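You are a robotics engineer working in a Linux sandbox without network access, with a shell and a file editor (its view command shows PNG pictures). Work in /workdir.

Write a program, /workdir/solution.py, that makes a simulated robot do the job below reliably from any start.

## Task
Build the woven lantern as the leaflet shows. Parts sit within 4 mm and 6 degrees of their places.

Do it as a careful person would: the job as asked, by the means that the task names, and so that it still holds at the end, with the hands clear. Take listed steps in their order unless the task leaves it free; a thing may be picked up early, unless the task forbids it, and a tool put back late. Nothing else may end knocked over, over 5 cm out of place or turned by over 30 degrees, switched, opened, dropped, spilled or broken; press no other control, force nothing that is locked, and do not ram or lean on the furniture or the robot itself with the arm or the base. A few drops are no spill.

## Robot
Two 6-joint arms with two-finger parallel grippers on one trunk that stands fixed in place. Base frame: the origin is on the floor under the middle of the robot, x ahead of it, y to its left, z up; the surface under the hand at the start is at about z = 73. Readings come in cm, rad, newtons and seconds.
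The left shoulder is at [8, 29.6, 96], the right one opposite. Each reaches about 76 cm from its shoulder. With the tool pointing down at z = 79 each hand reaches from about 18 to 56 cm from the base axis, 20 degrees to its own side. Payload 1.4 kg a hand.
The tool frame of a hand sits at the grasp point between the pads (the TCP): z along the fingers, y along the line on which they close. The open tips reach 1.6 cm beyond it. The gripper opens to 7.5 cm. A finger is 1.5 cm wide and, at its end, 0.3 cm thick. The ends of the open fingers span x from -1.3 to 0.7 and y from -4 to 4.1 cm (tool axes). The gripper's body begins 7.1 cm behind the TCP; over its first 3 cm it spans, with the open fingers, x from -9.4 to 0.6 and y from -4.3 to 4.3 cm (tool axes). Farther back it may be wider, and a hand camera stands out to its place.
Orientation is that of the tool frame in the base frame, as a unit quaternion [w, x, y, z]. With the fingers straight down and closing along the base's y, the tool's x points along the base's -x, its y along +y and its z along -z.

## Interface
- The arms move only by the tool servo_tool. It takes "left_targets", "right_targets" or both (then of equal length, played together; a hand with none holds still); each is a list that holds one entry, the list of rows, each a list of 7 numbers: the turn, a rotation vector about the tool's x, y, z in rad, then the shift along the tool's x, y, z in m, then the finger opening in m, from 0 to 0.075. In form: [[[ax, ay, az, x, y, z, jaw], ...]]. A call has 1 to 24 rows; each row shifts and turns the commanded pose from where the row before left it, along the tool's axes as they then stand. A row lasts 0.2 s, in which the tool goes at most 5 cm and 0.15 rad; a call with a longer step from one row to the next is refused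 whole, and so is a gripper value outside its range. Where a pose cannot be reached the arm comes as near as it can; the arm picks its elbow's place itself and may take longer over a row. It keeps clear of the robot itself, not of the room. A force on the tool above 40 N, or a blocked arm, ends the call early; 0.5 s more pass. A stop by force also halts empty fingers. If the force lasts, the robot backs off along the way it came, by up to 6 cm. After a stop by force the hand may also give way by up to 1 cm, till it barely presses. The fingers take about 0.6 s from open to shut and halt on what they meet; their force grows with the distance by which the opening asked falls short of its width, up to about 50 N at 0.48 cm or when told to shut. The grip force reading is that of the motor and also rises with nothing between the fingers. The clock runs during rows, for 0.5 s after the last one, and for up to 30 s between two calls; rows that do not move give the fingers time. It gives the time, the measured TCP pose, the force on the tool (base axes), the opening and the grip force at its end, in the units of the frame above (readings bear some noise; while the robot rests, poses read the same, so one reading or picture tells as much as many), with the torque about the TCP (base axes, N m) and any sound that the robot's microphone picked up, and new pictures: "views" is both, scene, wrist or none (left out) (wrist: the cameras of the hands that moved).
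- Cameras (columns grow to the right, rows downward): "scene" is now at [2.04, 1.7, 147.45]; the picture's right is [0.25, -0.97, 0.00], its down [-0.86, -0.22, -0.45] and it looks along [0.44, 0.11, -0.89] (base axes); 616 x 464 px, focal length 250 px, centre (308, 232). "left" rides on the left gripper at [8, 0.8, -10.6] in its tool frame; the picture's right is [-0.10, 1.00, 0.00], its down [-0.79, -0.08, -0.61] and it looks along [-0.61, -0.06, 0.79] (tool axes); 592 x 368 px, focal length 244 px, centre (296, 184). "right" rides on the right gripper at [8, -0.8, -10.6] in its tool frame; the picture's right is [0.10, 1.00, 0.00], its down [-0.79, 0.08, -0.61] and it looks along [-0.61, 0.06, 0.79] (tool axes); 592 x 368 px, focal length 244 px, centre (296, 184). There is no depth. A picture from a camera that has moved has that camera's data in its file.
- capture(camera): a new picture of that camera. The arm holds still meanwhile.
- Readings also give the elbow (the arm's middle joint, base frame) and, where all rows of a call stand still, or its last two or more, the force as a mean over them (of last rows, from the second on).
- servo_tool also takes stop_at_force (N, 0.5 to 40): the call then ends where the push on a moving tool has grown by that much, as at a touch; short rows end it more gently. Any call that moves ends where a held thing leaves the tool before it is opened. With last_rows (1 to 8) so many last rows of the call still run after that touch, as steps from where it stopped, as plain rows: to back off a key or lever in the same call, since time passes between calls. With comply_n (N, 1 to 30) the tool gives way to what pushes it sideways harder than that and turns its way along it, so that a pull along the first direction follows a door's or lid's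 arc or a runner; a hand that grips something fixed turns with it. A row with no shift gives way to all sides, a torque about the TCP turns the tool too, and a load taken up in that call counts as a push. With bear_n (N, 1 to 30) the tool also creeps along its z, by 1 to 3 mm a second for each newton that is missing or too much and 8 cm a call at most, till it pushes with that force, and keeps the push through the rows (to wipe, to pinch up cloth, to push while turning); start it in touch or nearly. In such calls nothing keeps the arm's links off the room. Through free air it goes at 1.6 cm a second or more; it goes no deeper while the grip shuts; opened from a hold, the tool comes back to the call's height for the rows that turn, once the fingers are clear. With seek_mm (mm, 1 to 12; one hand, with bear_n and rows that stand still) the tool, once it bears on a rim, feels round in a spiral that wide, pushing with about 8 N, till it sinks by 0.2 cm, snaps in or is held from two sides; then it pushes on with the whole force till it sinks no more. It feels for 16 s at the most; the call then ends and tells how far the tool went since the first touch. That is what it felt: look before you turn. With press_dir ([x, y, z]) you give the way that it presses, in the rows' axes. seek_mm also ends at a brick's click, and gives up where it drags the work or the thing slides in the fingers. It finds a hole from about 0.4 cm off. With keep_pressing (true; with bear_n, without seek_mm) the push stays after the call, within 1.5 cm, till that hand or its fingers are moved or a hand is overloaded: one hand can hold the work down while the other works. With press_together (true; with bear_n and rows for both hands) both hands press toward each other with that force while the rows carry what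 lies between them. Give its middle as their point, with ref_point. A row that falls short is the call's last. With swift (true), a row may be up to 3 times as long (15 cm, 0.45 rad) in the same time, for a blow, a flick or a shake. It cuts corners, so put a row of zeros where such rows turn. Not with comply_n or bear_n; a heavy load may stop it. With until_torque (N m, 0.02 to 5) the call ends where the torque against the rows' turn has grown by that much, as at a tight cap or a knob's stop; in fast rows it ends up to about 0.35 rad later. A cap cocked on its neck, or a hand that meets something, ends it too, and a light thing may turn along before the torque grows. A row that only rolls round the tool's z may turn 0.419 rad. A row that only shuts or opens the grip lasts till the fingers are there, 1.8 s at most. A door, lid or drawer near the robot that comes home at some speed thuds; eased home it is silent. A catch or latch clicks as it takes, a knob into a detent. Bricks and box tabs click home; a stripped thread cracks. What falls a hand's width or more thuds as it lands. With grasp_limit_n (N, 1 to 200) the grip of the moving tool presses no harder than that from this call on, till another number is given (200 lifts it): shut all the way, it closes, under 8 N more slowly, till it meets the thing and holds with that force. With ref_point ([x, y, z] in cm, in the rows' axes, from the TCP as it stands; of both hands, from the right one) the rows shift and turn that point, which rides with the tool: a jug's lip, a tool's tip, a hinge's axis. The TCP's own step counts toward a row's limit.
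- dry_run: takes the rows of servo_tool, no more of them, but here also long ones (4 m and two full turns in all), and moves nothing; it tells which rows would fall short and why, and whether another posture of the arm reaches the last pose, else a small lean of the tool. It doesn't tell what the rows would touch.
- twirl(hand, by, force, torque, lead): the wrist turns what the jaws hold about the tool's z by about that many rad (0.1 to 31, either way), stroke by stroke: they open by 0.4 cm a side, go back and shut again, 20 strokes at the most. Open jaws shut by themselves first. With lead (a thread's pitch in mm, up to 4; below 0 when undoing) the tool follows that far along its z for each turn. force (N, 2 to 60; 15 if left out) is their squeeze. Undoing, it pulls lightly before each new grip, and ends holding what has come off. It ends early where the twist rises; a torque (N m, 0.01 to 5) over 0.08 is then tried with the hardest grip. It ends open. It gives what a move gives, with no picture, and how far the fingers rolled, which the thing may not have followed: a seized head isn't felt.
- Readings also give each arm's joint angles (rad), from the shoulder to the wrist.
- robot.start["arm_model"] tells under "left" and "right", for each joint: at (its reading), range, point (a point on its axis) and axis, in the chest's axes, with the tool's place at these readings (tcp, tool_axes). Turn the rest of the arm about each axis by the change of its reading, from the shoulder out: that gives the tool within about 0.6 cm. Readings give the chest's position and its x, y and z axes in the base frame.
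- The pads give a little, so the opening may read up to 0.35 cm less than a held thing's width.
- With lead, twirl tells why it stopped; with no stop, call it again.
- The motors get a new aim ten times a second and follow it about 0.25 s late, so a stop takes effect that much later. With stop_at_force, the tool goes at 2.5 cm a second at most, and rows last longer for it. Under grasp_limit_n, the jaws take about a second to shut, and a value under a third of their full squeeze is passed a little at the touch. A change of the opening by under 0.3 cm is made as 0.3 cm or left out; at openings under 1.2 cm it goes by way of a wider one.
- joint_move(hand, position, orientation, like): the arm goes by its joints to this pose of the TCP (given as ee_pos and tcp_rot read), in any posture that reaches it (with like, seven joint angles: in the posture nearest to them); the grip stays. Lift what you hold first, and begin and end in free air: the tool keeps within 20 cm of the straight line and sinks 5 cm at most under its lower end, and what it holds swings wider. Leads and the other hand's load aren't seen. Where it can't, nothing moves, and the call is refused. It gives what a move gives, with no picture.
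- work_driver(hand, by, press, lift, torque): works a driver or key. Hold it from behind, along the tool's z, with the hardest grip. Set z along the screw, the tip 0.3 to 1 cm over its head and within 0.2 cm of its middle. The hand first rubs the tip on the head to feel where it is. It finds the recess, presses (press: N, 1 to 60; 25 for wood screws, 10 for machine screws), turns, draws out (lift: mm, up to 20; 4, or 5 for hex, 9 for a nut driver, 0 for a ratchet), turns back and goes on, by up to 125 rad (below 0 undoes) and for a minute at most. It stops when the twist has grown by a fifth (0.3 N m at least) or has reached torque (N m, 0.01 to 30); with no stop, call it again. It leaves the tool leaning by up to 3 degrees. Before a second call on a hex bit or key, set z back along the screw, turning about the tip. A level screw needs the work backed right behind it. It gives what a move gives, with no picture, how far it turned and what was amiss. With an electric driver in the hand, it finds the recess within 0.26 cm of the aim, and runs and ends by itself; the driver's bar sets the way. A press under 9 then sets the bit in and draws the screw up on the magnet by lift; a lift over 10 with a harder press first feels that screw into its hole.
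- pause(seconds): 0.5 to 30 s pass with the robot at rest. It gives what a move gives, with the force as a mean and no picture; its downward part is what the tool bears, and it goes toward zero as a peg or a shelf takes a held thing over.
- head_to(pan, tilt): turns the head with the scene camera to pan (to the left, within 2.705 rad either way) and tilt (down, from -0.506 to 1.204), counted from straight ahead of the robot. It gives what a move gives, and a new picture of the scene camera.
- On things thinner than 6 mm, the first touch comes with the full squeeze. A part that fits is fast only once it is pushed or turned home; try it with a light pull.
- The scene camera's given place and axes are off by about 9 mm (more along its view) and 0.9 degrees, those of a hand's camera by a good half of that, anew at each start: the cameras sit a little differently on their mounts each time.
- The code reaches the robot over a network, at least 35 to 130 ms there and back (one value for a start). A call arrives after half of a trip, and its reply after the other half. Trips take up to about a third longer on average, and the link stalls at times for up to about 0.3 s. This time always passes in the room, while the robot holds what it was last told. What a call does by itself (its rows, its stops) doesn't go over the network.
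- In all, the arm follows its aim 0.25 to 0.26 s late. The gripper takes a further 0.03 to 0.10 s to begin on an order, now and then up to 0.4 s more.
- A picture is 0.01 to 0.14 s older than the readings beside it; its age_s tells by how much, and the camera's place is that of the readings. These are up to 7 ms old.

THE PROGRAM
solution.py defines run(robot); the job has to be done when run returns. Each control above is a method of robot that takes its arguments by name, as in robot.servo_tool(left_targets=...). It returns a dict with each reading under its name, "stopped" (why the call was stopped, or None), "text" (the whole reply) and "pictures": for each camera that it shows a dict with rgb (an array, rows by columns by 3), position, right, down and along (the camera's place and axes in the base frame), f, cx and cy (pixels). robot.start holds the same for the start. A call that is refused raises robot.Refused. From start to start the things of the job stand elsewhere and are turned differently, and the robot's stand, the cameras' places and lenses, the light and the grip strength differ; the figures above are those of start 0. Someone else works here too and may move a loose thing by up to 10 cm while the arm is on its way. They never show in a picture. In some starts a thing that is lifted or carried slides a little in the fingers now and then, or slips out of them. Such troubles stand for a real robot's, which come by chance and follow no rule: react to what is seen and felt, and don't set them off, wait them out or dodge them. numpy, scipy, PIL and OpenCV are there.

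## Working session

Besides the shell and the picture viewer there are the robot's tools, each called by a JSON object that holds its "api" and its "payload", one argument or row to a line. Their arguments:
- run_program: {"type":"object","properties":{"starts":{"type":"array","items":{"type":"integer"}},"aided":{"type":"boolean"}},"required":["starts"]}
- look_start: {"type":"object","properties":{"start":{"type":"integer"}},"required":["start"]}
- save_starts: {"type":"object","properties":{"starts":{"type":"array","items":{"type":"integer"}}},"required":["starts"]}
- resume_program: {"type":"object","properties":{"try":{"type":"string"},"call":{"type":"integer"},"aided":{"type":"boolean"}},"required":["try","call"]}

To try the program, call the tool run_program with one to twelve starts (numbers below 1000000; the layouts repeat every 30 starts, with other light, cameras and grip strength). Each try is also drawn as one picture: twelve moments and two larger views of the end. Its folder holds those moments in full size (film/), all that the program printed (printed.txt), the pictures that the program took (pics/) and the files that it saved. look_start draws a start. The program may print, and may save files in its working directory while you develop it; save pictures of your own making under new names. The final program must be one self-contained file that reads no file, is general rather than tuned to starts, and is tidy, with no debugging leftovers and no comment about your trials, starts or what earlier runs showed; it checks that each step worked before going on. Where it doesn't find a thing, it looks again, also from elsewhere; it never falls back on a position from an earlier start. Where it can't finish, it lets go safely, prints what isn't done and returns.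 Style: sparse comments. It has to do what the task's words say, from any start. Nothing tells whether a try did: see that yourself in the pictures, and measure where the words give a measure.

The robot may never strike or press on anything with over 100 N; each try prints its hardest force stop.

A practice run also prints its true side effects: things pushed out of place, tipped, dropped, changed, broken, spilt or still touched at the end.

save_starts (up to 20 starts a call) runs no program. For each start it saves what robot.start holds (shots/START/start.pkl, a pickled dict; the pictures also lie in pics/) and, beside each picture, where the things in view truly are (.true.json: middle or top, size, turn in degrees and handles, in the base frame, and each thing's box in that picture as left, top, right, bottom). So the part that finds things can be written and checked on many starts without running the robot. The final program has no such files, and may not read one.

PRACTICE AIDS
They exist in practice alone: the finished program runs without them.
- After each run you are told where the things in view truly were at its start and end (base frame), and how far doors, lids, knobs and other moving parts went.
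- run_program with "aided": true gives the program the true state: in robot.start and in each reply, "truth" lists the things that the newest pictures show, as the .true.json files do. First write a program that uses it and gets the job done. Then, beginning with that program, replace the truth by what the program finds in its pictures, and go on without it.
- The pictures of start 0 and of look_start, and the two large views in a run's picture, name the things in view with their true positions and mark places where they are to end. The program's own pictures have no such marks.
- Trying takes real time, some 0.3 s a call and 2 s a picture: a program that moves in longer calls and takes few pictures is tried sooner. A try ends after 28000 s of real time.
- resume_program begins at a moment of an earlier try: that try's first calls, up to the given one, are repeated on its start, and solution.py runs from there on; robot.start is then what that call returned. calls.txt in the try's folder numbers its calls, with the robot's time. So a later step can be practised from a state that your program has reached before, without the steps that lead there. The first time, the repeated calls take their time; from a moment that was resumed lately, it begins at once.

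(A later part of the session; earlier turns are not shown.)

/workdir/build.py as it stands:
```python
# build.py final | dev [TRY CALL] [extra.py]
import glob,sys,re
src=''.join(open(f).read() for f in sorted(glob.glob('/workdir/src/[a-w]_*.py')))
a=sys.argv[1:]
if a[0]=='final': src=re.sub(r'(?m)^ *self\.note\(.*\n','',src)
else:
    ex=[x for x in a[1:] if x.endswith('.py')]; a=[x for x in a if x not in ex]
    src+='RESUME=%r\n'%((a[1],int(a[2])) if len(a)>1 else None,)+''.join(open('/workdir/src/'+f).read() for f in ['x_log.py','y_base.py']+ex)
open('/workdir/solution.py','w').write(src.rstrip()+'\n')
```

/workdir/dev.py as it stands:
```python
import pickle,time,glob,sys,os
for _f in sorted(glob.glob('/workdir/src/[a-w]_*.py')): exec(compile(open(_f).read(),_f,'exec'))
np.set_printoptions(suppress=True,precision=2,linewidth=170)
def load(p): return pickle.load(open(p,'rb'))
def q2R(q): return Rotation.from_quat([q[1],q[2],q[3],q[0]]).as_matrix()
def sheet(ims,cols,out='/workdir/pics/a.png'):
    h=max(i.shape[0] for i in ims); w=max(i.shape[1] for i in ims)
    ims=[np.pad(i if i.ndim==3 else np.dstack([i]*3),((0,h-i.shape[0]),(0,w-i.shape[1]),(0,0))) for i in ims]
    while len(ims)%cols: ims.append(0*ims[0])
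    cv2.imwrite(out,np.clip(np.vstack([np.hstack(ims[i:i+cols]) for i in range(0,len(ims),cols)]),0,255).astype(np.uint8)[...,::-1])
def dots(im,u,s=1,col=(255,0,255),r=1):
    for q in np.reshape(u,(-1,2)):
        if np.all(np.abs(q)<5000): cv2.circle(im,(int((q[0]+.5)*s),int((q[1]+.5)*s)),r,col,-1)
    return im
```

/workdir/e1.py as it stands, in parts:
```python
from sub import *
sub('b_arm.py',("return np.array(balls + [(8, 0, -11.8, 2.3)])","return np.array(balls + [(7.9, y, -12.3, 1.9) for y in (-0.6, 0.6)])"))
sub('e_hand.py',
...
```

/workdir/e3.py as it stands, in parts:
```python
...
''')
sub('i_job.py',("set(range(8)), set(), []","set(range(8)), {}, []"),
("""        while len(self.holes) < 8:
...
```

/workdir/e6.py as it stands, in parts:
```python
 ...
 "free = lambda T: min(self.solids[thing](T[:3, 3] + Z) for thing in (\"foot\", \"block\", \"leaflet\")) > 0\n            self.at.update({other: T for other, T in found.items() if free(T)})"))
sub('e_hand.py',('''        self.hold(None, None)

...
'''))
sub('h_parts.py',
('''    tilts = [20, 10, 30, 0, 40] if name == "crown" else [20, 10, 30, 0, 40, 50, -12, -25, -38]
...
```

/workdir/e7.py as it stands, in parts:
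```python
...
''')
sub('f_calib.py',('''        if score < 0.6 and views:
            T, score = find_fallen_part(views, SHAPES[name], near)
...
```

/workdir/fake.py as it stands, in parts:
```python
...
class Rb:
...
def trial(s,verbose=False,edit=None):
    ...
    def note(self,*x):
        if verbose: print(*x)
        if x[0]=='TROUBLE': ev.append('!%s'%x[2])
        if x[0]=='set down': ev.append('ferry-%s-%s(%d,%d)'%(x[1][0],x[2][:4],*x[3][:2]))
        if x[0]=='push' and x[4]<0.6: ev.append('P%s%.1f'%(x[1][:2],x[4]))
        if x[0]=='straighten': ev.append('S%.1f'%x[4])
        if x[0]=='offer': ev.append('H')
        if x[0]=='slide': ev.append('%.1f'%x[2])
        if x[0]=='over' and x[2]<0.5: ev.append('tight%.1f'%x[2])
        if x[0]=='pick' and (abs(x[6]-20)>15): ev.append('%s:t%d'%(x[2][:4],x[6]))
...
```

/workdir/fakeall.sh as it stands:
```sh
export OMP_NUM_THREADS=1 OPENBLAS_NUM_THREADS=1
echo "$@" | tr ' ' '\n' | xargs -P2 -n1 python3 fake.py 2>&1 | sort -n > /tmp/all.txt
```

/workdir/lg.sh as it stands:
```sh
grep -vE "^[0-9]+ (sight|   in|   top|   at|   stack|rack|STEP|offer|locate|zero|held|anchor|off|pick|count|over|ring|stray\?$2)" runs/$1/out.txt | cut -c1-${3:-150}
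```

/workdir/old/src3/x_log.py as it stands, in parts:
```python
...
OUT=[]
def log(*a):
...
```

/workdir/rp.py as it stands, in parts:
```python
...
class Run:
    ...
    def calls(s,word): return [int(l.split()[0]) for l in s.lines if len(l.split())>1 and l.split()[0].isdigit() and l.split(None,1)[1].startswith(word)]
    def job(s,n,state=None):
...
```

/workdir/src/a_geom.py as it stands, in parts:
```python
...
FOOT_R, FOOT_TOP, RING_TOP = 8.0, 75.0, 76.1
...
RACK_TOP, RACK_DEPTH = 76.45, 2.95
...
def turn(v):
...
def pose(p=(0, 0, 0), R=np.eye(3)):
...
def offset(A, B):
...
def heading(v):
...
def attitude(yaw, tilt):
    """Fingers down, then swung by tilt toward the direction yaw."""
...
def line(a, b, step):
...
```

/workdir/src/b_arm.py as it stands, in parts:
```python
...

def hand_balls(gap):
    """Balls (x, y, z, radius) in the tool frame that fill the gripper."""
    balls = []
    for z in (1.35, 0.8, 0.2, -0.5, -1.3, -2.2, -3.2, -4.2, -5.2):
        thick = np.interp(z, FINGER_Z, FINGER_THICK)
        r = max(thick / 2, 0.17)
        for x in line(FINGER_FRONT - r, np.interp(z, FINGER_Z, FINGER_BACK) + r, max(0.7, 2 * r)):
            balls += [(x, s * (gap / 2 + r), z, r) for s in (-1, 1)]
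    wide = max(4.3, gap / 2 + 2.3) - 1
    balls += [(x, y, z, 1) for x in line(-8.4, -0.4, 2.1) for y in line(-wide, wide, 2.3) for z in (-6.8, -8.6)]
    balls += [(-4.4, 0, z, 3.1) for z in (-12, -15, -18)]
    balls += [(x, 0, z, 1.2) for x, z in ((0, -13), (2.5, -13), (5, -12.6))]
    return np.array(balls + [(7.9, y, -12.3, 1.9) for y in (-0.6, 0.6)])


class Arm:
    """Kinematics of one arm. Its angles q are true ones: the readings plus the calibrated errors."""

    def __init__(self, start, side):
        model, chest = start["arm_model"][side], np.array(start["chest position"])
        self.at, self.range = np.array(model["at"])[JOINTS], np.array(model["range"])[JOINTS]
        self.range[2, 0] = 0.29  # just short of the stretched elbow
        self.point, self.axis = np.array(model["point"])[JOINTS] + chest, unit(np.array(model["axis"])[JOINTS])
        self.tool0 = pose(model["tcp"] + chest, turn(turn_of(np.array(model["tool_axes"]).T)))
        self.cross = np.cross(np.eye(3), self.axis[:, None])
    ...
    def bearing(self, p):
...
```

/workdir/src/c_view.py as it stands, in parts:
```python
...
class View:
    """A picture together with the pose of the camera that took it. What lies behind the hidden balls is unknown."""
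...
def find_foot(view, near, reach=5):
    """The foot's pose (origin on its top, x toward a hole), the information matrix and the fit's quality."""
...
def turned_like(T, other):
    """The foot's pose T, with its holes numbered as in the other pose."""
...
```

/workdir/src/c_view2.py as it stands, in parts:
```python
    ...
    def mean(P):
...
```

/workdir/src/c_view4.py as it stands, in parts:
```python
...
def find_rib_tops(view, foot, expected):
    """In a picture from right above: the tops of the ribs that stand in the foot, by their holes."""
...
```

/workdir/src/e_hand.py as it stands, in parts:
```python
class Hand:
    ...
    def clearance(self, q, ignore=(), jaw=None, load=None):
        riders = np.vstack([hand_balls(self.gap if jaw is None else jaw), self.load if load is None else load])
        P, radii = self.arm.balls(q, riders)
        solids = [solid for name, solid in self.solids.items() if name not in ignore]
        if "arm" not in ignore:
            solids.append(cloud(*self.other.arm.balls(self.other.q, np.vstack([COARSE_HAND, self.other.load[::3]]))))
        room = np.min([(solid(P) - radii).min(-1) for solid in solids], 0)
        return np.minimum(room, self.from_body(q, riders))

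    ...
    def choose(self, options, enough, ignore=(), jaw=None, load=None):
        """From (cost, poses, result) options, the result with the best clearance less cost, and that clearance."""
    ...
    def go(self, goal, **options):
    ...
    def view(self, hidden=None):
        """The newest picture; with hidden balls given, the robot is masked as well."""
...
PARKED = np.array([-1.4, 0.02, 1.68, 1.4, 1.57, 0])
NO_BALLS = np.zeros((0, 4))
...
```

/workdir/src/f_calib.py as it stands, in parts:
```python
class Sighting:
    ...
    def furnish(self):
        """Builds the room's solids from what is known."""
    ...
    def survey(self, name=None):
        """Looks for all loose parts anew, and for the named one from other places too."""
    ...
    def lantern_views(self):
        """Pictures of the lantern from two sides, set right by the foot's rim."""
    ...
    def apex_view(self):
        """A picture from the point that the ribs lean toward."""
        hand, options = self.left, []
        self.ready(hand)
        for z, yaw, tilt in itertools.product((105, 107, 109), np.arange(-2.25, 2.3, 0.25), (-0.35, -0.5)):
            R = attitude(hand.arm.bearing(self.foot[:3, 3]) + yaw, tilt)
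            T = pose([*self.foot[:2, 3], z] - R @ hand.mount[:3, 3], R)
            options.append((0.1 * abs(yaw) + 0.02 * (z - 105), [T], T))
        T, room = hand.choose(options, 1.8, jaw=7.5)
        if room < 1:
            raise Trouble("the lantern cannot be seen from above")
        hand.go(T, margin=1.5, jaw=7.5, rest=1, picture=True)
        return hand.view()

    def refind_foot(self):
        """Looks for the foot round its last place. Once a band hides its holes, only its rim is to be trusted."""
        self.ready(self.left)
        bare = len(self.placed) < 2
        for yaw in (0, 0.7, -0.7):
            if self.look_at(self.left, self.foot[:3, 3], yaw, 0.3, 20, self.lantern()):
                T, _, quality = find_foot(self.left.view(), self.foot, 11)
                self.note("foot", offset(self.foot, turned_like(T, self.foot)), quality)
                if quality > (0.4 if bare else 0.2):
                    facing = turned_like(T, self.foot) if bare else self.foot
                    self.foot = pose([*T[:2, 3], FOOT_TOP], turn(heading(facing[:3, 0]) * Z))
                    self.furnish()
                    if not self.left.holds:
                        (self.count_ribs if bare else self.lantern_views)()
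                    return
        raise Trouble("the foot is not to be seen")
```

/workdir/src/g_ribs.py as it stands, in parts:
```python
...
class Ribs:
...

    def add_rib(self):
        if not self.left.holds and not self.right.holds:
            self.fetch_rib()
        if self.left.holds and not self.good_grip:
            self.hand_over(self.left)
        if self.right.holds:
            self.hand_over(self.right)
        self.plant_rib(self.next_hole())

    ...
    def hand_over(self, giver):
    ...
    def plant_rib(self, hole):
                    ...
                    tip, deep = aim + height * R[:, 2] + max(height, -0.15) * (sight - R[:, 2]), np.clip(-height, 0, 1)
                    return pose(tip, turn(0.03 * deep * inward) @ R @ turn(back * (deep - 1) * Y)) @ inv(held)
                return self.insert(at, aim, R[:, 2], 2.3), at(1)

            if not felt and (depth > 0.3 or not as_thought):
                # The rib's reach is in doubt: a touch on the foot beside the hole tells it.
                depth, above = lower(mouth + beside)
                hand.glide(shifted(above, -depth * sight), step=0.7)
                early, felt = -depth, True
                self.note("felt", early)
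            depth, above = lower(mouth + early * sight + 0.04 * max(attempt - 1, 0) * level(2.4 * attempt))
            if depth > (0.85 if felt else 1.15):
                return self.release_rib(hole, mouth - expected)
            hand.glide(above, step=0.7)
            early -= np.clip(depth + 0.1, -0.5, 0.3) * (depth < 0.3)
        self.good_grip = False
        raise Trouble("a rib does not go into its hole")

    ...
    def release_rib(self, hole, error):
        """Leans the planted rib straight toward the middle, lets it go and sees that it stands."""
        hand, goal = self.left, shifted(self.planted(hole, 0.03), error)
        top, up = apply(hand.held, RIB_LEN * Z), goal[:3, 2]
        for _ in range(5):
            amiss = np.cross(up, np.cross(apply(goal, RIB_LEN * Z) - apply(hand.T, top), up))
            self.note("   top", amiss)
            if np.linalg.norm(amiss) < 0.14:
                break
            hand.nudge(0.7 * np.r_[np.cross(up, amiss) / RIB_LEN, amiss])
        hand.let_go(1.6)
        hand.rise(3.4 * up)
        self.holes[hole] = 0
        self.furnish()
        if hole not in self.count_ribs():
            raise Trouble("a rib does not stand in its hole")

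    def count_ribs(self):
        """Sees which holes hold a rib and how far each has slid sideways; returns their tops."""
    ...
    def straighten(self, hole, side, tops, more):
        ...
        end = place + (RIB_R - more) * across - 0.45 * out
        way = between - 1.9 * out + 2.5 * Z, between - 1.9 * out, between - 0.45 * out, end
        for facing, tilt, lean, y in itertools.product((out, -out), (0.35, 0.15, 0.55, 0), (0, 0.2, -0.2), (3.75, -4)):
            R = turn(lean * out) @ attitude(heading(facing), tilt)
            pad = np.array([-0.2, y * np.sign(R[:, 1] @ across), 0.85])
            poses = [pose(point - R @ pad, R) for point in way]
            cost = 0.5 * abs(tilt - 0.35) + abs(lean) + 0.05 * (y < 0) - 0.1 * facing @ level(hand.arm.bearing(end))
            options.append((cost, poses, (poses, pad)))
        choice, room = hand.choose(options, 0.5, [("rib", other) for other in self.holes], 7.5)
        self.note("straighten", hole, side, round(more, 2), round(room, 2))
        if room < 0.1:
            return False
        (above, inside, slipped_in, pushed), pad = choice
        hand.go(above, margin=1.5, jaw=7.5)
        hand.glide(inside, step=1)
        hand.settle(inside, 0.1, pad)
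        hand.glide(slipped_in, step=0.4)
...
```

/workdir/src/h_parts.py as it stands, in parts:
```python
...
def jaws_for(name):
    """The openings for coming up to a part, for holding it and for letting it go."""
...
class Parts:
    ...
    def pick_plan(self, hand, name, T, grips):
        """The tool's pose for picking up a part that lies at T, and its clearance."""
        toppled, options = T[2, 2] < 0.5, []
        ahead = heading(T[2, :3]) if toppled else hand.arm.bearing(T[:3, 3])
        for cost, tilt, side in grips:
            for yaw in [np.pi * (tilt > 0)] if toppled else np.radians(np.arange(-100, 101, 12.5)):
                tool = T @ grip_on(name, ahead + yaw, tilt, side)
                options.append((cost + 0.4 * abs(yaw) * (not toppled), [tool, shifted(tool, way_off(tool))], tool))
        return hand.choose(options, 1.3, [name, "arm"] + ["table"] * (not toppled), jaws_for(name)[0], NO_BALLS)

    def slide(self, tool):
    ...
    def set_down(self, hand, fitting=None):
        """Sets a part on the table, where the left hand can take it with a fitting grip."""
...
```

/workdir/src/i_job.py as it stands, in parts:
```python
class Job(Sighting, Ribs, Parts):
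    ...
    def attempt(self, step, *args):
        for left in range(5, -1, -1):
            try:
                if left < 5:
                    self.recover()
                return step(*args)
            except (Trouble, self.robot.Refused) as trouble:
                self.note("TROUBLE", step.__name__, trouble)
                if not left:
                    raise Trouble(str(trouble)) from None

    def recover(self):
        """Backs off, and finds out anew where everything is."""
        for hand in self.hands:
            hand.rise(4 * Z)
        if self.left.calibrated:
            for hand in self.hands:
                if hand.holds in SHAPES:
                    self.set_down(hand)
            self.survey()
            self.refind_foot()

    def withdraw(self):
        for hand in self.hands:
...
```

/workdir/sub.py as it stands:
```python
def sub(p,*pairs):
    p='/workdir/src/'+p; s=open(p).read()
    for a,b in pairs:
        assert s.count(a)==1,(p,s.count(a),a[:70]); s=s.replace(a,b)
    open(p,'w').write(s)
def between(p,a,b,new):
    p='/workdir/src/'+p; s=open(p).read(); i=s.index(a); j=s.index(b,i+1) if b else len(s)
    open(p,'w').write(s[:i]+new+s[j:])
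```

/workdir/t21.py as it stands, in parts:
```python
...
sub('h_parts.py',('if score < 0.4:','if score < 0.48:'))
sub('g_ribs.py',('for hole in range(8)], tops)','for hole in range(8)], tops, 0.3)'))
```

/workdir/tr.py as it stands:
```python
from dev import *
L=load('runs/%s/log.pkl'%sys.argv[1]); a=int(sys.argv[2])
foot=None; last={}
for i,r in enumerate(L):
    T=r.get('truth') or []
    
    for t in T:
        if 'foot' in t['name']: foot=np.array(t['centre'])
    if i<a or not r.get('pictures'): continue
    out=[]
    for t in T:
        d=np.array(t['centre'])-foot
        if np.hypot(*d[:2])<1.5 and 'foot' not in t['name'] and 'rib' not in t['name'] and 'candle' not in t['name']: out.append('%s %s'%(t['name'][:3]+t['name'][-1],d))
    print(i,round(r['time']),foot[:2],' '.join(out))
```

```bash
cd /workdir && cat src/c_view4.py; bash lg.sh 036_start104 | cut -c1-160; grep count runs/036_start104/out.txt; grep -l apex.pkl t*.py
```

```text
def in_the_open(P, eye, solids, beyond):
    """Which lines of sight to these points, and on for some way beyond them, pass all the solids."""
    rays = P + line(-22, beyond, 0.4)[:, None, None] * unit(P - eye)
    return np.min([solid(rays).min(0) for solid in solids], 0) > 0.05


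def anchor(views, foot, screens):
    """The foot's place by its rim, and the fit's quality; each view is then turned to show it just there."""
    rims = {}
    for view in views:
        image, least, P, along, out = next(foot_rim(view, apply(inv(foot), view.eye), 0))
        seen = in_the_open(apply(foot, P + 0.3 * out), view.eye, screens, 0)
        rims[view] = [(image, least, P[seen], along[seen], out[seen])]
    outline = lambda view, *_: rims[view]
    foot, qualities = fit_outline(views, foot, outline, (8, 6, 4), [1e-4] * 3 + [1, 1, 1e-3])[0], []
    for view in views:
        T, _, quality = fit_outline([view], foot, outline, (5, 3, 2), [0.01] * 3 + [0.01] * 3, apply(inv(foot), view.eye))
        view.T = foot @ inv(T) @ view.T
        qualities.append(quality)
    return foot, min(qualities)


def find_stacked_part(views, shape, seat, others):
    """How far a part lies off its seat in the lantern, and the fit's quality."""
    sides = {}
    for view in views:
        P, along, off = shape.edges(view.eye - seat[:3, 3], 128, 0.4)
        seen = in_the_open(seat[:3, 3] + P + 0.4 * off, view.eye, others, 22)
        sides[view] = [(view.rgb @ shape.mix, 10, P[seen], along[seen], off[seen])]
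    T, _, quality = fit_outline(views, seat, lambda view, *_: sides[view], (8, 6, 4, 3), [1e-4] * 3 + [0.5, 0.5, 0.01])
    return offset(seat, T)[3:], quality


def find_rib_tops(view, foot, expected):
    """In a picture from right above: the tops of the ribs that stand in the foot, by their holes."""
    image, outs = np.log(view.rgb[..., 1] + 30), around(8) @ foot[:3, :3].T
    spots = spots_in(-4, 4, -4, 4, 0.04) * [1, 1, 0]
    spots = spots[np.abs(np.linalg.norm(spots, axis=1) - 2.8) < 1]
    middle = np.r_[foot[:2, 3], RIB_TOP]
    image = np.maximum(image, np.nanpercentile(view.look(image, middle + spots), 30)) + 0.3 * cane_on_wood(view)
    inside, outside = (np.sort(view.look(image, middle + spots[:, None] + r * around(24))) for r in (0.3, 0.5))
    score, tops = np.nan_to_num(inside[:, :12].mean(1) - outside[:, :16].mean(1)), np.zeros((0, 3))
    least = max(0.28, 0.3 * score.max())
    while score.max() > least:
        tops = np.vstack([tops, spots[score.argmax()]])
        score[np.linalg.norm(spots - tops[-1], axis=1) < 0.7] = 0
    match = outs @ unit(tops).T + 0.1 * np.isin(range(8), list(expected))[:, None]
    return {int(hole): middle + tops[k] for hole, k in zip(*linear_sum_assignment(match, maximize=True))}


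10 bearings [27.8  11.09 75.  ] [ 42.94 -13.5   76.45] [-0.2  -0.51  0.  ] ['narrow openwork band', 'wide openwork band', 'crown', 'striped band', 're
23 set down right candle [ 33. -10.  73.]
52 candle [-0.02 -0.09  0.16] 0.87
77 felt 0.35648470991051595
372 slide black band 8.0
386 slide wide openwork band 7.8
399 set down right striped band [ 27. -22.  73.]
418 slide striped band 5.6
437 slide narrow openwork band 3.6
451 slide red band 1.8
463 straighten 0 -1 0.0 2.25
475 straighten 1 -1 0.0 2.01
488 straighten 2 -1 0.0 1.69
499 straighten 4 1 0.0 1.82
511 straighten 5 1 0.0 2.13
521 straighten 6 1 0.0 2.18
532 straighten 1 -1 0.3 1.98
546 straighten 5 1 0.3 2.05
558 straighten 6 1 0.3 2.19
572 straighten 1 1 0.0 1.72
583 straighten 5 -1 0.0 1.68
595 straighten 6 1 0.6 2.04
606 straighten 5 -1 0.3 1.66
617 straighten 6 -1 0.0 1.84
634 slide crown 0.2
95 count [7] [-0.12]
127 count [6, 7] [0.56 0.04]
177 count [0, 6, 7] [-0.12  0.6  -0.08]
212 count [0, 5, 6, 7] [-0.16  0.39  0.69 -0.1 ]
247 count [0, 1, 5, 6, 7] [-0.3  -0.38  0.55  0.89 -0.02]
287 count [0, 1, 4, 5, 6, 7] [-0.31 -0.41  0.33  0.62  0.85 -0.01]
324 count [0, 1, 2, 4, 5, 6, 7] [-0.38 -0.6   0.05  0.48  0.68  0.84 -0.01]
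361 count [0, 1, 2, 3, 4, 5, 6, 7] [-0.4  -0.8  -0.53 -0.05  0.62  0.8   0.87  0.06]
463 count [0, 1, 2, 3, 4, 5, 6, 7] [-0.42 -0.93 -0.6  -0.03  0.73  0.82  0.9   0.06]
532 count [0, 1, 2, 3, 4, 5, 6, 7] [ 0.03 -0.35  0.08  0.05 -0.13  0.83  0.86  0.05]
572 count [0, 1, 2, 3, 4, 5, 6, 7] [ 0.04  0.56  0.14  0.11 -0.18 -0.37  0.81  0.1 ]
606 count [0, 1, 2, 3, 4, 5, 6, 7] [-0.03  0.27  0.29  0.23 -0.2  -0.43 -0.46  0.07]
627 count [0, 1, 2, 3, 4, 5, 6, 7] [ 0.06  0.27  0.28  0.31 -0.28  0.45 -0.26  0.1 ]
t58.py
t59.py
t60.py
```

```bash
cd /workdir && python3 tr2.py 036_start104 | cut -c1-150 | awk '$1>=360' | tail -70; python3 tr.py 036_start104 440 | tail -3 | cut -c1-250
```

```text
377 [27.9 11.6] 2:[-0.19  0.4 ] []
441 [27.9 11.6] 0:[-0.35 -0.29] []
458 [27.9 11.6] 7:[-0.41 -0.46] []
469 [27.9 11.6] 5:[-0.23 -0.05] 7:[-0.34 -0.54] []
470 [27.9 11.6] 5:[-0.31 -0.11] []
471 [27.9 11.6] 6:[-0.34 -0.19] []
472 [27.9 11.6] 6:[-0.33 -0.09] []
483 [27.9 11.6] 7:[-0.27 -0.47] []
484 [27.9 11.6] 7:[-0.24 -0.19] []
487 [27.9 11.6] 7:[-0.31 -0.11] []
488 [27.9 11.6] 7:[-0.38 -0.18] ['488 straighten 2 -1 0.0 1.69']
494 [27.9 11.6] 0:[-0.34 -0.19] []
495 [27.9 11.6] 1:[-0.22  0.09] 0:[-0.32  0.01] []
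497 [27.9 11.6] 0:[-0.31  0.11] []
506 [27.9 11.6] 2:[-0.2  0.3] []
507 [27.9 11.6] 2:[-0.22 -0.  ] []
528 [27.9 11.6] 4:[-0.2  0.3] []
540 [27.9 11.6] 7:[-0.37 -0.04] []
541 [27.9 11.6] 7:[-0.36  0.1 ] []
542 [27.9 11.6] 4:[-0.19  0.4 ] []
544 [27.9 11.6] 7:[-0.35  0.25] []
553 [27.9 11.6] 3:[-0.14  0.16] []
554 [27.9 11.6] 3:[-0.17 -0.12] []
556 [27.9 11.6] 3:[-0.24 -0.19] []
566 [27.9 11.6] 4:[-0.1   0.29] []
567 [27.9 11.6] 4:[-0.2  0.3] []
569 [27.9 11.6] 2:[-0.23 -0.1 ] []
577 [27.9 11.6] 0:[-0.3   0.21] []
580 [27.9 11.6] 4:[-0.19  0.4 ] 7:[-0.36  0.1 ] []
593 [27.9 11.6] 3:[-0.17 -0.12] []
594 [27.9 11.6] 3:[-0.24 -0.19] []
601 [27.9 11.6] 4:[-0.01  0.08] []
602 [27.9 11.6] 4:[-0.03 -0.12] []
603 [27.9 11.6] 4:[ 0.06 -0.23] []
604 [27.9 11.6] 4:[-0.04 -0.22] []
605 [27.9 11.6] 4:[-0.25 -0.3 ] 1:[-0.28  0.17] []
612 [27.9 11.6] 3:[-0.22  0.09] []
614 [27.9 11.6] 3:[-0.21  0.23] []
622 [27.9 11.6] 3:[0.08 0.21] []
623 [27.9 11.6] 3:[-0.21  0.23] []
624 [27.9 11.6] 4:[-0.24 -0.2 ] []
625 [27.9 11.6] 1:[-0.21  0.23] []
626 [27.9 11.6] 3:[-0.14  0.16] []
627 [27.9 11.6] 3:[-0.21  0.23] ['627 count [0, 1, 2, 3, 4, 5, 6, 7] [ 0.0']
634 1301 [27.9 11.6] blad [-0.1 -0.1  2.1] widd [0.  0.1 5.1] strd [ 0.1 -0.2  8. ] nard [ 0.  -0.1 10.9] redd [ 0.   0.  13.8] blan [-0.4 -0.4 19.8]
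643 1313 [27.9 11.6] blad [-0.1 -0.1  2.1] widd [0.  0.1 5. ] strd [ 0.1 -0.2  7.9] nard [ 0.  -0.1 10.8] redd [ 0.   0.  13.7] blan [ 0.1 -0.2 16.5]
644 1318 [27.9 11.6] blad [-0.1 -0.1  2.1] widd [0.  0.1 5. ] strd [ 0.1 -0.2  7.9] nard [ 0.  -0.1 10.8] redd [ 0.   0.  13.7] blan [ 0.1 -0.2 16.5]
```

```bash
cd /workdir && cat > q.py <<'E'
from sub import *
sub('b_arm.py',
('''def hand_balls(gap):
    """Balls (x, y, z, radius) in the tool frame that fill the gripper."""
''','''def hand_balls(gap):
    """Balls (x, y, z, radius) in the tool frame that fill the gripper."""
'''),
('''class Arm:
''','''def swept_balls(gap):
    """Balls round the space between the fingers, which they sweep as they open."""
    edge = (0, 1.1), (-1.2, 0.2), (-2.3, -0.9), (-3.6, -2.2), (-5.2, -3.6), (0.2, -0.5), (0.2, -2.1), (0.2, -3.7)
    return np.array([(x, y, z, 0.4) for x, z in edge for y in line(-gap / 2, gap / 2, 2)[1:-1]]).reshape(-1, 4)


class Arm:
'''))
sub('e_hand.py',
('''        riders = np.vstack([hand_balls(self.gap if jaw is None else jaw), self.load if load is None else load])
''','''        jaw = self.gap if jaw is None else jaw
        riders = np.vstack([hand_balls(jaw), swept_balls(jaw), self.load if load is None else load])
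'''))
E
python3 q.py; cat > q.py <<'E'
from dev import *
np.set_printoptions(precision=2,suppress=True,linewidth=200)
S=load('apex.pkl'); print(len(S), np.round([s['T'][2,3] for s in S]))
A=load('lays.pkl'); LEAF=load('leaf.pkl')
class Rb: Refused=KeyError
for s in range(30):
    rb=Rb(); rb.start=load(f'shots/{s}/start.pkl'); a=A[s]; J=Job(rb)
    J.right.read=J.right.aim=PARKED
    J.foot=pose([*a['foot']['centre'][:2],75],turn(np.radians(a['foot']['yaw'])*Z)); J.rack=pose([*a['ribs'].mean(0),RACK_TOP]); J.leaflet=LEAF[s]
    J.holes={h:0 for h in range(8)}; J.furnish(); hand=J.left; o=[]
    for z in (105,106.5,108,109.5):
        options=[]
        for yaw,tilt in itertools.product(np.arange(-2.25, 2.3, 0.25), (-0.28,-0.35, -0.5)):
            R = attitude(hand.arm.bearing(J.foot[:3, 3]) + yaw, tilt)
            T = pose([*J.foot[:2, 3], z] - R @ hand.mount[:3, 3], R)
            options.append((0.1 * abs(yaw)+0.2*abs(tilt+.35), [T], (yaw,tilt)))
        c,room=hand.choose(options,1.8,jaw=7.5); o.append('%s %.1f'%(c and np.round(c,2),room))
    print(s,J.foot[:2,3],o)
E
python3 q.py
```

```text
48 [107. 107. 105. 105. 109. 107. 107. 109. 109. 109. 105. 105. 105. 105. 105. 105. 105. 105. 107. 107. 107. 107. 107. 107. 107. 105. 105. 105. 105. 105. 105. 105. 105. 105. 105. 105. 105. 105. 105.
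 105. 105. 105. 105. 107. 107. 107. 107. 107.]
0 [28.8 28. ] ['[ 0.   -0.28] 1.2', '[-1.   -0.28] 2.0', '[-1.25 -0.35] 2.0', '[-1.5  -0.35] 2.0']
1 [32.6 18. ] ['[-1.   -0.28] 1.2', '[-1.25 -0.28] 2.0', '[-1.5  -0.35] 2.7', '[-1.5  -0.35] 2.0']
2 [49.9 20.7] ['[-2.   -0.28] 1.2', '[-1.75 -0.28] 2.0', '[-2.   -0.35] 2.8', '[-2.   -0.35] 3.4']
3 [41.9 16.1] ['[ 1.5  -0.28] 1.2', '[-1.5  -0.28] 2.0', '[-1.75 -0.35] 2.6', '[-1.75 -0.35] 2.5']
4 [43.9 13.6] ['[ 1.5  -0.28] 1.1', '[-1.75 -0.28] 2.0', '[-1.75 -0.35] 2.6', '[-1.75 -0.35] 1.9']
5 [44.7 18.8] ['[-1.5  -0.28] 1.1', '[-1.75 -0.28] 2.0', '[-1.75 -0.35] 2.7', '[-1.75 -0.35] 2.2']
6 [41.8 13.3] ['[ 1.5  -0.28] 1.1', '[-1.75 -0.28] 1.9', '[-1.75 -0.35] 2.6', '[-1.75 -0.35] 2.3']
7 [41.4 17.3] ['[-1.75 -0.28] 1.2', '[-1.5  -0.28] 2.0', '[-1.75 -0.35] 2.8', '[-1.75 -0.35] 2.6']
8 [35.2 22.2] ['[-1.   -0.28] 1.1', '[-1.25 -0.28] 2.0', '[-1.5  -0.35] 2.6', '[-1.5  -0.35] 1.9']
9 [40.4  9. ] ['[ 1.5  -0.28] 1.2', '[-1.75 -0.28] 2.0', '[-1.75 -0.35] 2.7', '[-1.75 -0.35] 2.2']
10 [44.6 13.1] ['[-1.5  -0.28] 1.2', '[-1.75 -0.28] 2.0', '[-1.75 -0.35] 2.5', '[-2.   -0.35] 3.9']
11 [42.4 23.2] ['[-1.25 -0.28] 1.2', '[-1.5  -0.28] 2.0', '[-1.75 -0.35] 2.7', '[-1.75 -0.35] 2.7']
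12 [46.7 11.3] ['[-2.   -0.28] 1.2', '[-1.75 -0.28] 2.0', '[-2.   -0.35] 2.8', '[-2.   -0.35] 3.4']
13 [46.6 19.1] ['[-1.5  -0.28] 1.2', '[-1.75 -0.28] 2.0', '[-1.75 -0.35] 2.5', '[-2.   -0.35] 3.9']
14 [27.9 11.6] ['[ 0.75 -0.28] 1.1', '[-1.25 -0.28] 2.0', '[-1.5  -0.35] 2.7', '[-1.5  -0.35] 2.0']
15 [41.4 21.3] ['[-1.25 -0.28] 1.2', '[-1.5  -0.28] 2.0', '[-1.75 -0.35] 2.7', '[-1.75 -0.35] 2.8']
16 [27.3 14.3] ['[ 0.75 -0.28] 1.2', '[-1.   -0.28] 1.9', '[-1.25 -0.35] 1.8', '[-1.5  -0.35] 2.1']
17 [42.9 15.1] ['[ 1.5  -0.28] 1.2', '[-1.75 -0.28] 2.0', '[-1.75 -0.35] 2.6', '[-1.75 -0.35] 2.3']
18 [51.5 15.6] ['[-2.   -0.28] 1.1', '[-2.   -0.28] 2.0', '[-2.   -0.35] 2.8', '[-2.   -0.35] 2.7']
19 [35.5 19. ] ['[-1.   -0.28] 1.2', '[-1.25 -0.28] 2.0', '[-1.5  -0.35] 2.5', '[-1.5  -0.28] 1.8']
20 [42.2 17.7] ['[ 1.5  -0.28] 1.2', '[-1.5  -0.28] 2.0', '[-1.75 -0.35] 2.7', '[-1.75 -0.35] 2.5']
21 [44.3 15. ] ['[-1.75 -0.28] 1.2', '[-1.75 -0.28] 2.1', '[-1.75 -0.35] 2.7', '[-1.75 -0.35] 2.0']
22 [43.9 28.4] ['[-1.5  -0.28] 1.2', '[-1.5  -0.28] 2.1', '[-1.75 -0.35] 2.7', '[-1.75 -0.35] 2.6']
23 [51.6  8.2] ['[ 2.   -0.28] 1.2', '[-2.   -0.28] 2.0', '[-2.   -0.35] 2.4', '[-2.  -0.5] 3.1']
24 [49.1 19.9] ['[-1.75 -0.28] 1.1', '[-1.75 -0.28] 2.0', '[-1.75 -0.35] 1.9', '[-2.   -0.35] 3.6']
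25 [33.2 15.5] ['[ 1.5  -0.28] 1.2', '[-1.25 -0.28] 2.0', '[-1.5  -0.35] 2.5', '[-1.5  -0.35] 1.8']
26 [45.9 19.7] ['[-1.75 -0.28] 1.2', '[-1.75 -0.28] 2.1', '[-1.75 -0.35] 2.7', '[-1.75 -0.35] 2.0']
27 [46.1 20.3] ['[ 1.75 -0.28] 1.2', '[-1.75 -0.28] 2.0', '[-1.75 -0.35] 2.6', '[-1.75 -0.35] 2.0']
28 [31.9 21.2] ['[ 1.   -0.28] 1.2', '[-1.25 -0.28] 2.0', '[-1.25 -0.28] 1.9', '[-1.5  -0.35] 2.0']
29 [44.3 16.9] ['[ 1.75 -0.28] 1.2', '[-1.75 -0.28] 2.0', '[-1.75 -0.35] 2.7', '[-1.75 -0.35] 2.1']
```

```bash
cd /workdir && cat > q.py <<'E'
from rp import *
np.set_printoptions(precision=2,suppress=True,linewidth=200)
S=load('apex.pkl')
for s in S[::2]:
    v=View(s['pic'],s['T'],s['table']); t=time.time()
    T,_,q=find_foot(v,s['foot'],11); T=turned_like(T,s['foot'])
    print(s['name'],s['k'],offset(s['foot'],T),round(q,2),'%.1fs'%(time.time()-t))
R=Run('036_start91')
for n in R.calls('count'):
    J=R.job(n,max(k for k in R.S if k<n)); v=J.left.view(); T,_,q=find_foot(v,J.foot,11); T=turned_like(T,J.foot)
    f=pose([*T[:2, 3], FOOT_TOP], turn(heading(T[:3, 0]) * Z))
    print(n,offset(J.foot,T),q,list(find_rib_tops(v,J.foot,J.holes)),list(find_rib_tops(v,f,J.holes)))
E
python3 q.py
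```

```text
02744:288 8 [ 0.    0.04  0.13 -0.16  0.01 -0.02] 0.54 0.1s
02835:133 2 [-0.01  0.01 -0.   -0.34 -0.13 -0.13] 0.83 0.1s
02950:257 8 [-0.04  0.06 -0.14 -0.1   0.03 -0.08] 0.52 0.1s
02959:249 7 [-0.01  0.07 -0.17 -0.1  -0.18 -0.11] 0.45 0.1s
03050:384 8 [-0.03 -0.09 -0.23 -0.3  -0.26  1.06] 0.56 0.1s
03166:53 1 [-0.01  0.02 -0.01 -0.22 -0.11 -0.15] 0.92 0.1s
03166:134 2 [ 0.    0.01 -0.01 -0.45  0.14 -0.4 ] 0.85 0.1s
03166:191 3 [ 0.01 -0.   -0.   -0.47  0.16 -0.41] 0.78 0.1s
03166:266 5 [ 0.04 -0.   -0.02 -0.36  0.03 -0.33] 0.67 0.1s
03166:333 7 [ 0.01  0.03 -0.15 -0.29 -0.13 -0.26] 0.53 0.1s
03166:384 8 [ 0.    0.05 -0.16 -0.3  -0.27 -0.18] 0.54 0.1s
03166:450 8 [-0.01  0.07 -0.16 -0.26 -0.14 -0.19] 0.53 0.1s
03166:516 8 [-0.02  0.06 -0.16 -0.28 -0.15 -0.2 ] 0.54 0.1s
03173:32 0 [-0.01  0.01 -0.01 -0.17 -0.2  -0.09] 0.96 0.1s
03173:78 0 [-0.01  0.01 -0.01 -0.21 -0.15 -0.15] 0.96 0.1s
03261:25 0 [-0.01  0.01 -0.   -0.39  0.01 -0.1 ] 0.96 0.1s
03261:54 0 [-0.01  0.01 -0.   -0.39  0.   -0.11] 0.92 0.1s
03274:31 0 [-0.01 -0.   -0.01 -0.33  0.01 -0.03] 0.88 0.1s
03274:131 1 [-0.   -0.01 -0.   -0.56  0.37 -0.23] 0.82 0.1s
03274:233 3 [-0.01 -0.01  0.   -0.47  0.35 -0.25] 0.72 0.1s
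03274:349 5 [ 0.03 -0.05 -0.02 -0.53  0.27 -0.21] 0.62 0.1s
03274:428 5 [-0.05  0.02 -0.03 -0.09  0.64 -0.24] 0.58 0.1s
03274:503 6 [-0.09  0.05  0.09 -0.27  0.27  0.04] 0.47 0.1s
03274:566 6 [ 0.   -0.03  0.13 -0.45  0.06  0.  ] 0.48 0.1s
60 [ 0.02 -0.01  0.   -0.2   0.17 -0.16] 0.9151785714285714 [7] [7]
86 [ 0.01 -0.01  0.   -0.17  0.13 -0.17] 0.8794642857142857 [0, 7] [0, 7]
128 [ 0.   -0.02  0.   -0.2   0.21 -0.18] 0.8348214285714286 [0, 6, 7] [0, 6, 7]
166 [ 0.03 -0.01  0.1  -0.93  1.08 -0.15] 0.7857142857142857 [0, 6, 7] [0, 2, 6, 7]
```

```bash
cd /workdir && cat > q.py <<'E'
from sub import *
sub('f_calib.py',
('''        for z, yaw, tilt in itertools.product((105, 107, 109), np.arange(-2.25, 2.3, 0.25), (-0.35, -0.5)):
''','''        for z, yaw, tilt in itertools.product((106.5, 108, 109.5), np.arange(-2.25, 2.3, 0.25), (-0.28, -0.35, -0.5)):
'''),
('''            options.append((0.1 * abs(yaw) + 0.02 * (z - 105), [T], T))
        T, room = hand.choose(options, 1.8, jaw=7.5)
        if room < 1:
''','''            options.append((0.1 * abs(yaw) + 0.02 * abs(z - 108) + 0.2 * abs(tilt + 0.35), [T], T))
        T, room = hand.choose(options, 2.2, jaw=7.5)
        if room < 1.2:
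'''),
('''        hand.go(T, margin=1.5, jaw=7.5, rest=1, picture=True)
        return hand.view()''','''        hand.go(T, jaw=7.5, rest=1, picture=True)
        return hand.view()'''),
('''                    if not self.left.holds:
                        (self.count_ribs if bare else self.lantern_views)()
                    return
''','''                    return self.count_ribs() if bare else self.lantern_views()
'''))
sub('i_job.py',
('''                    self.set_down(hand)
            self.survey()
''','''                    self.set_down(hand)
            if self.left.holds:
                self.hand_over(self.left)
            self.survey()
'''),
('''            except (Trouble, self.robot.Refused) as trouble:
                self.note(''','''            except (Trouble, ValueError, self.robot.Refused) as trouble:
                self.note('''))
sub('g_ribs.py',
('''    def add_rib(self):
        if not self''','''    def add_rib(self):
        if len(self.holes) == 8:
            return
        if not self'''),
('''                early, felt = -depth, True
                self.note("felt", early)
''','''                early, felt = -depth, True
                self.note("felt", early)
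                if abs(early) > 1.4:
                    break
'''),
('''        if hole not in self.count_ribs():
''','''        if set(self.holes) - set(self.count_ribs()):
'''))
E
python3 q.py; sed -i 's/self.note("TROUBLE", step.__name__, trouble)/self.note("TROUBLE", step.__name__, repr(trouble))/' src/i_job.py; sed -i "s/ev.append('!%s'%x\[2\])/ev.append('!%s'%x[2][:60])/" fake.py; awk '$1>=60 && $1<=95' runs/036_start104/out.txt | cut -c1-150
```

```text
60 over 7 6.99 [ 0.21 -0.13 -0.  ] 1.0 [ 4.21  0.   16.41] [-0.52 -0.   -1.06] 0.74 True
62    in 0.84 0.89 [-0.07  0.11 -0.02] 0.7
63    in 0.49 0.51 [-0.    0.05 -0.01] 0.4
64    in 0.24 0.3 [-0.1   0.02 -0.02] 0.3
65    in -0.01 -0.01 [-0.13  0.13 -0.03] 0.2
66    in -0.26 -0.18 [-0.12  0.15 -0.03] 0.9
67    in -0.51 -0.59 [-0.13  0.16 -0.03] 0.2
68    in -0.76 -0.82 [-0.19  0.14 -0.04] 3.5
71 over 7 6.75 [ 0.06 -0.17 -0.  ] 1.0 [ 4.21  0.02 16.85] [-0.41 -0.   -0.64] 0.7 True
73    in 0.8 0.75 [-0.07  0.   -0.01] -0.5
74    in 0.45 0.43 [-0.02 -0.01 -0.  ] 1.0
75    in 0.2 0.36 [-0.03 -0.1   0.01] 4.5
77 felt 0.35648470991051595
79    in 0.94 1.0 [-0.07 -0.09  0.  ] -0.7
80    in 0.59 0.81 [ 0.04 -0.06  0.01] 0.5
81    in 0.24 0.36 [ 0.03  0.11 -0.01] -0.4
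82    in -0.01 0.13 [-0.08  0.05 -0.02] -0.1
83    in -0.26 -0.01 [ 0.01 -0.04  0.  ] -0.2
84    in -0.51 -0.39 [-0.04 -0.03 -0.  ] 0.6
85    in -0.76 -0.61 [ 0.01 -0.01  0.  ] -0.3
86    in -1.01 -0.85 [-0.02 -0.05  0.  ] 0.6
87    in -1.26 -1.13 [-0.01 -0.05  0.  ] -0.1
88    in -1.51 -1.32 [ 0.03 -0.04  0.01] 1.2
89    in -1.76 -1.45 [0.12 0.06 0.01] 1.2
90    in -2.01 -1.61 [ 0.02 -0.04  0.01] 6.1
91    top [-0.08 -0.01 -0.01]
95 count [7] [-0.12]
95 STEP add_rib
```

```bash
cd /workdir
bash fakeall.sh 23 10; cat /tmp/all.txt | cut -c1-220; python3 build.py dev
```

```text
10 H3 tight0.4 9.2 V(20/32/37,-71/32/37) 7.0 5.4 3.4 red :t-11 1.2 S0.9 S0.9 S0.9 S0.9 S0.9 S0.9 S0.9 S0.9 ferry-r-crow(30,-1) 0.2 54s
23 H8 9.4 V(18/32/37,-73/32/37) 7.4 ferry-r-stri(24,-19) 5.4 3.2 1.4 S0.9 S0.1 S0.2 S0.9 S0.9 S0.9 S0.2 S0.9 0.2 66s
```

```bash
cd /workdir && cat > q.py <<'E'
from sub import *
sub('e_hand.py',
('''        riders = np.vstack([hand_balls(jaw), swept_balls(jaw), self.load if load is None else load])
''','''        if load is None:
            load = self.load if self.holds else swept_balls(jaw)
        riders = np.vstack([hand_balls(jaw), load])
'''))
sub('h_parts.py',
('''        return hand.choose(options, 1.3, [name, "arm"] + ["table"] * (not toppled), jaws_for(name)[0], NO_BALLS)
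''','''        wide = jaws_for(name)[0]
        return hand.choose(options, 1.3, [name, "arm"] + ["table"] * (not toppled), wide, swept_balls(wide))
'''))
sub('g_ribs.py',('for other in self.holes], 7.5)','for other in self.holes], 7.5, NO_BALLS)'))
E
python3 q.py; bash fakeall.sh 23 0; cat /tmp/all.txt | cut -c1-220; python3 build.py dev
```

```text
0 cand:t40 tight0.5 tight0.5 9.2 V(38/32/37,-53/32/37) 7.0 5.4 narr:t39 3.0 1.6 S1.9 S1.9 S1.7 S1.8 S0.9 S1.8 S2.0 S1.9 0.2 43s
23 H8 9.4 V(18/32/37,-73/32/37) 7.4 ferry-r-stri(24,-19) 5.4 3.2 1.4 S2.0 S1.7 S2.0 S1.7 S1.8 S1.2 S1.9 S1.9 0.2 65s
```

{"api": "run_program", "payload": {
  "starts": [113,100],
  "aided": true
}}

```text
start 113: the program ran to its end; ended at 1353 s after 668 calls; force stops 0; side effects: none; picture: runs/037_start113/film.png
truly, at the start (base frame, cm): drilled lantern foot middle [51.6, 8.2, 74.5], turned 4.0 degrees; battery candle middle [38.4, 2.6, 76.3], turned -150.0 degrees; cane rib middle [45.5, -11.7, 82.5], turned 90.0 degrees; cane rib middle [45.5, -15.9, 82.5], turned 90.0 degrees; cane rib middle [45.5, -20.1, 82.5], turned 90.0 degrees; cane rib middle [45.5, -24.3, 82.5], turned 90.0 degrees; cane rib middle [50.5, -11.7, 82.5], turned 90.0 degrees; cane rib middle [50.5, -15.9, 82.5], turned 90.0 degrees; cane rib middle [50.5, -20.1, 82.5], turned 90.0 degrees; cane rib middle [50.5, -24.3, 82.5], turned 90.0 degrees; black lantern band middle [32.3, 44.6, 74.5], turned 178.0 degrees; wide openwork band middle [55.3, 26.9, 74.5], turned -86.0 degrees; striped lantern band middle [40.5, -39.8, 74.5], turned -70.0 degrees; narrow openwork band middle [55.6, 44.4, 74.5], turned 178.0 degrees; red lantern band middle [31.2, 14.3, 74.5], turned -60.0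 degrees; black lantern crown middle [32.7, -8.2, 74.3], turned -58.0 degrees
truly, at the end (base frame, cm): drilled lantern foot middle [51.6, 8.2, 74.5], turned 4.0 degrees; battery candle middle [51.7, 8.2, 78.5], turned -135.0 degrees; cane rib middle [52.0, 3.7, 82.5], turned -97.0 degrees; cane rib middle [55.0, 5.2, 82.5], turned -75.0 degrees; cane rib middle [48.1, 11.2, 82.5], turned -58.0 degrees; cane rib middle [51.4, 12.8, 82.5], turned -120.0 degrees; black lantern band middle [51.5, 8.2, 76.6], turned 119.0 degrees; wide openwork band middle [51.7, 8.2, 79.5], turned -115.0 degrees; striped lantern band middle [51.8, 8.1, 82.4], turned 45.0 degrees; narrow openwork band middle [51.8, 8.0, 85.3], turned 134.0 degrees; red lantern band middle [51.7, 8.1, 88.2], turned -56.0 degrees; black lantern crown middle [51.6, 8.2, 91.0], turned -29.0 degrees; cream inner hoop middle [31.8, -69.5, 73.7], turned -90.0 degrees
The lantern is built.

start 100: the program ran to its end; ended at 1493 s after 607 calls; force stops 0; side effects: none; picture: runs/037_start100/film.png
truly, at the start (base frame, cm): drilled lantern foot middle [44.6, 13.1, 74.5], turned 1.0 degrees; battery candle middle [55.7, -4.7, 76.3], turned 58.0 degrees; cane rib middle [40.5, -1.7, 82.5], turned 90.0 degrees; cane rib middle [40.5, -5.9, 82.5], turned 90.0 degrees; cane rib middle [40.5, -10.1, 82.5], turned 90.0 degrees; cane rib middle [40.5, -14.3, 82.5], turned 90.0 degrees; cane rib middle [45.5, -1.7, 82.5], turned 90.0 degrees; cane rib middle [45.5, -5.9, 82.5], turned 90.0 degrees; cane rib middle [45.5, -10.1, 82.5], turned 90.0 degrees; cane rib middle [45.5, -14.3, 82.5], turned 90.0 degrees; wide openwork band middle [43.2, 33.8, 74.5], turned -60.0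 degrees; striped lantern band middle [25.6, -16.0, 74.5], turned 174.0 degrees; narrow openwork band middle [50.6, 55.6, 74.5], turned 1.0 degrees; red lantern band middle [23.2, 35.5, 74.5], turned 10.0 degrees; black lantern crown middle [59.1, -20.4, 74.3], turned -13.0 degrees; leaflet middle [65.9, 23.8, 86.3], turned -89.0 degrees
truly, at the end (base frame, cm): drilled lantern foot middle [44.9, 13.0, 74.5], turned 1.0 degrees; battery candle middle [44.9, 13.0, 78.5], turned 82.0 degrees; cane rib middle [49.4, 12.7, 82.5], turned 102.0 degrees; cane rib middle [48.0, 16.3, 82.5], turned 125.0 degrees; cane rib middle [41.8, 9.7, 82.5], turned -145.0 degrees; cane rib middle [45.2, 8.5, 82.5], turned 103.0 degrees; cane rib middle [41.6, 16.2, 82.5], turned -78.0 degrees; cane rib middle [40.3, 12.8, 82.5], turned -124.0 degrees; cane rib middle [45.0, 17.6, 82.5], turned -54.0 degrees; black lantern band middle [44.7, 13.1, 76.6], turned -142.0 degrees; wide openwork band middle [44.9, 13.0, 79.6], turned -70.0 degrees; striped lantern band middle [44.9, 13.0, 82.5], turned -145.0 degrees; narrow openwork band middle [44.7, 12.5, 85.4], turned -53.0 degrees; red lantern band middle [23.2, 35.5, 74.5], turned 10.0 degrees; black lantern crown middle [59.1, -20.4, 74.3], turned -13.0 degrees; cream inner hoop middle [26.8, -59.5, 73.7], turned -90.0 degrees
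Not finished: the narrow openwork band is nowhere to be seen. Ribs missing: 0; parts missing: narrow openwork band, red band, crown.
```

```bash
cd /workdir; bash lg.sh 037_start100 | cut -c1-170 | head -60; awk '$1>=400 && $1<=520' runs/037_start100/out.txt | grep -v "survey" | cut -c1-130 | head -70
```

```text
10 bearings [45.26 13.65 75.  ] [43.51 -7.67 76.45] [1.26 1.25 0.  ] ['wide openwork band', 'narrow openwork band', 'striped band', 'crown', 'black ba
44 candle [-0.23  0.09  0.11] 0.38
45 candle [ 0.05 -0.11  0.12] 0.68
333 slide black band 9.2
348 slide wide openwork band 7.8
355 push wide openwork band [ 0.81 -0.59] 0.15 0.94
363 push wide openwork band [0.33 0.94] 0.15 1.02
382 slide striped band 5.6
393 push striped band [ 0.03 -1.  ] 0.15 0.94
410 slide narrow openwork band 3.6
417 TROUBLE add_ring Trouble('the narrow openwork band is not on its seat')
423 survey {'crown': array([ 58.8, -20. ]), 'red band': array([24., 36.])}
424 foot [-0.01  0.02  0.28  0.16  0.03 -0.2 ] 0.36607142857142855
431 survey {'crown': array([ 58.8, -20. ]), 'red band': array([24., 36.])}
432 survey {}
433 survey {}
435 survey {}
436 survey {}
437 survey {}
438 survey {}
440 survey {}
441 survey {}
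442 survey {}
443 survey {}
444 survey {}
445 survey {}
446 survey {}
447 survey {}
449 survey {}
450 survey {}
451 survey {}
453 survey {}
454 survey {}
455 survey {}
455 TROUBLE add_ring Trouble('the narrow openwork band is nowhere to be seen')
460 survey {'crown': array([ 58.8, -20. ]), 'red band': array([24. , 36.4])}
461 foot [-0.02  0.02  0.27  0.13 -0.08 -0.23] 0.39285714285714285
468 survey {'crown': array([ 58.8, -20. ]), 'red band': array([24., 36.])}
469 survey {}
470 survey {}
472 survey {}
473 survey {}
474 survey {}
475 survey {}
477 survey {}
478 survey {}
479 survey {}
480 survey {}
481 survey {}
482 survey {}
483 survey {}
484 survey {}
486 survey {}
487 survey {}
488 survey {}
490 survey {}
491 survey {}
492 survey {}
492 TROUBLE add_ring Trouble('the narrow openwork band is nowhere to be seen')
497 survey {'crown': array([ 59.2, -19.6]), 'red band': array([24. , 36.4])}
402 anchor [-0.01 -0.2 ] 0.67
402    stack black band [-0.3   0.17] 0.57
402    stack wide openwork band [0.06 0.02] 0.87
402    stack striped band [-0.01  0.01] 0.65
402 STEP add_ring narrow openwork band
403 locate left narrow openwork band [-0.37  0.95  0.1 ] 0.840144656232146
404 pick left narrow openwork band [-0.03  0.24 -0.04] 0.71 30.657613034187886 19.683498079413685
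409 held narrow openwork band 0.49 [ 0.01 -0.   -0.    0.1   0.08 -0.17] 0.91
410 held narrow openwork band 0.49 [ 0.    0.01  0.    0.03  0.04 -0.06] 0.35
410 slide narrow openwork band 3.6
413 off [-0.05 -0.04 -0.03]
417 anchor [-0.01  0.11] 0.77
417    stack black band [-0.27  0.15] 0.7
417    stack wide openwork band [ 0.05 -0.  ] 0.83
417    stack striped band [ 0.01 -0.07] 0.63
417    stack narrow openwork band [-0.18 -0.36] 0.27
417 TROUBLE add_ring Trouble('the narrow openwork band is not on its seat')
424 foot [-0.01  0.02  0.28  0.16  0.03 -0.2 ] 0.36607142857142855
426 anchor [-0.14 -0.07] 0.83
428 anchor [0.   0.06] 0.8
428    stack narrow openwork band [-0.22 -0.49] 0.23
455 TROUBLE add_ring Trouble('the narrow openwork band is nowhere to be seen')
461 foot [-0.02  0.02  0.27  0.13 -0.08 -0.23] 0.39285714285714285
463 anchor [-0.16 -0.  ] 0.68
465 anchor [ 0.09 -0.07] 0.72
465    stack narrow openwork band [-0.21 -0.39] 0.28
492 TROUBLE add_ring Trouble('the narrow openwork band is nowhere to be seen')
498 foot [-0.01  0.01  0.29  0.11  0.11 -0.16] 0.38839285714285715
500 anchor [-0.13  0.02] 0.65
502 anchor [-0.1  -0.04] 0.67
502    stack narrow openwork band [-0.28 -0.53] 0.24
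```

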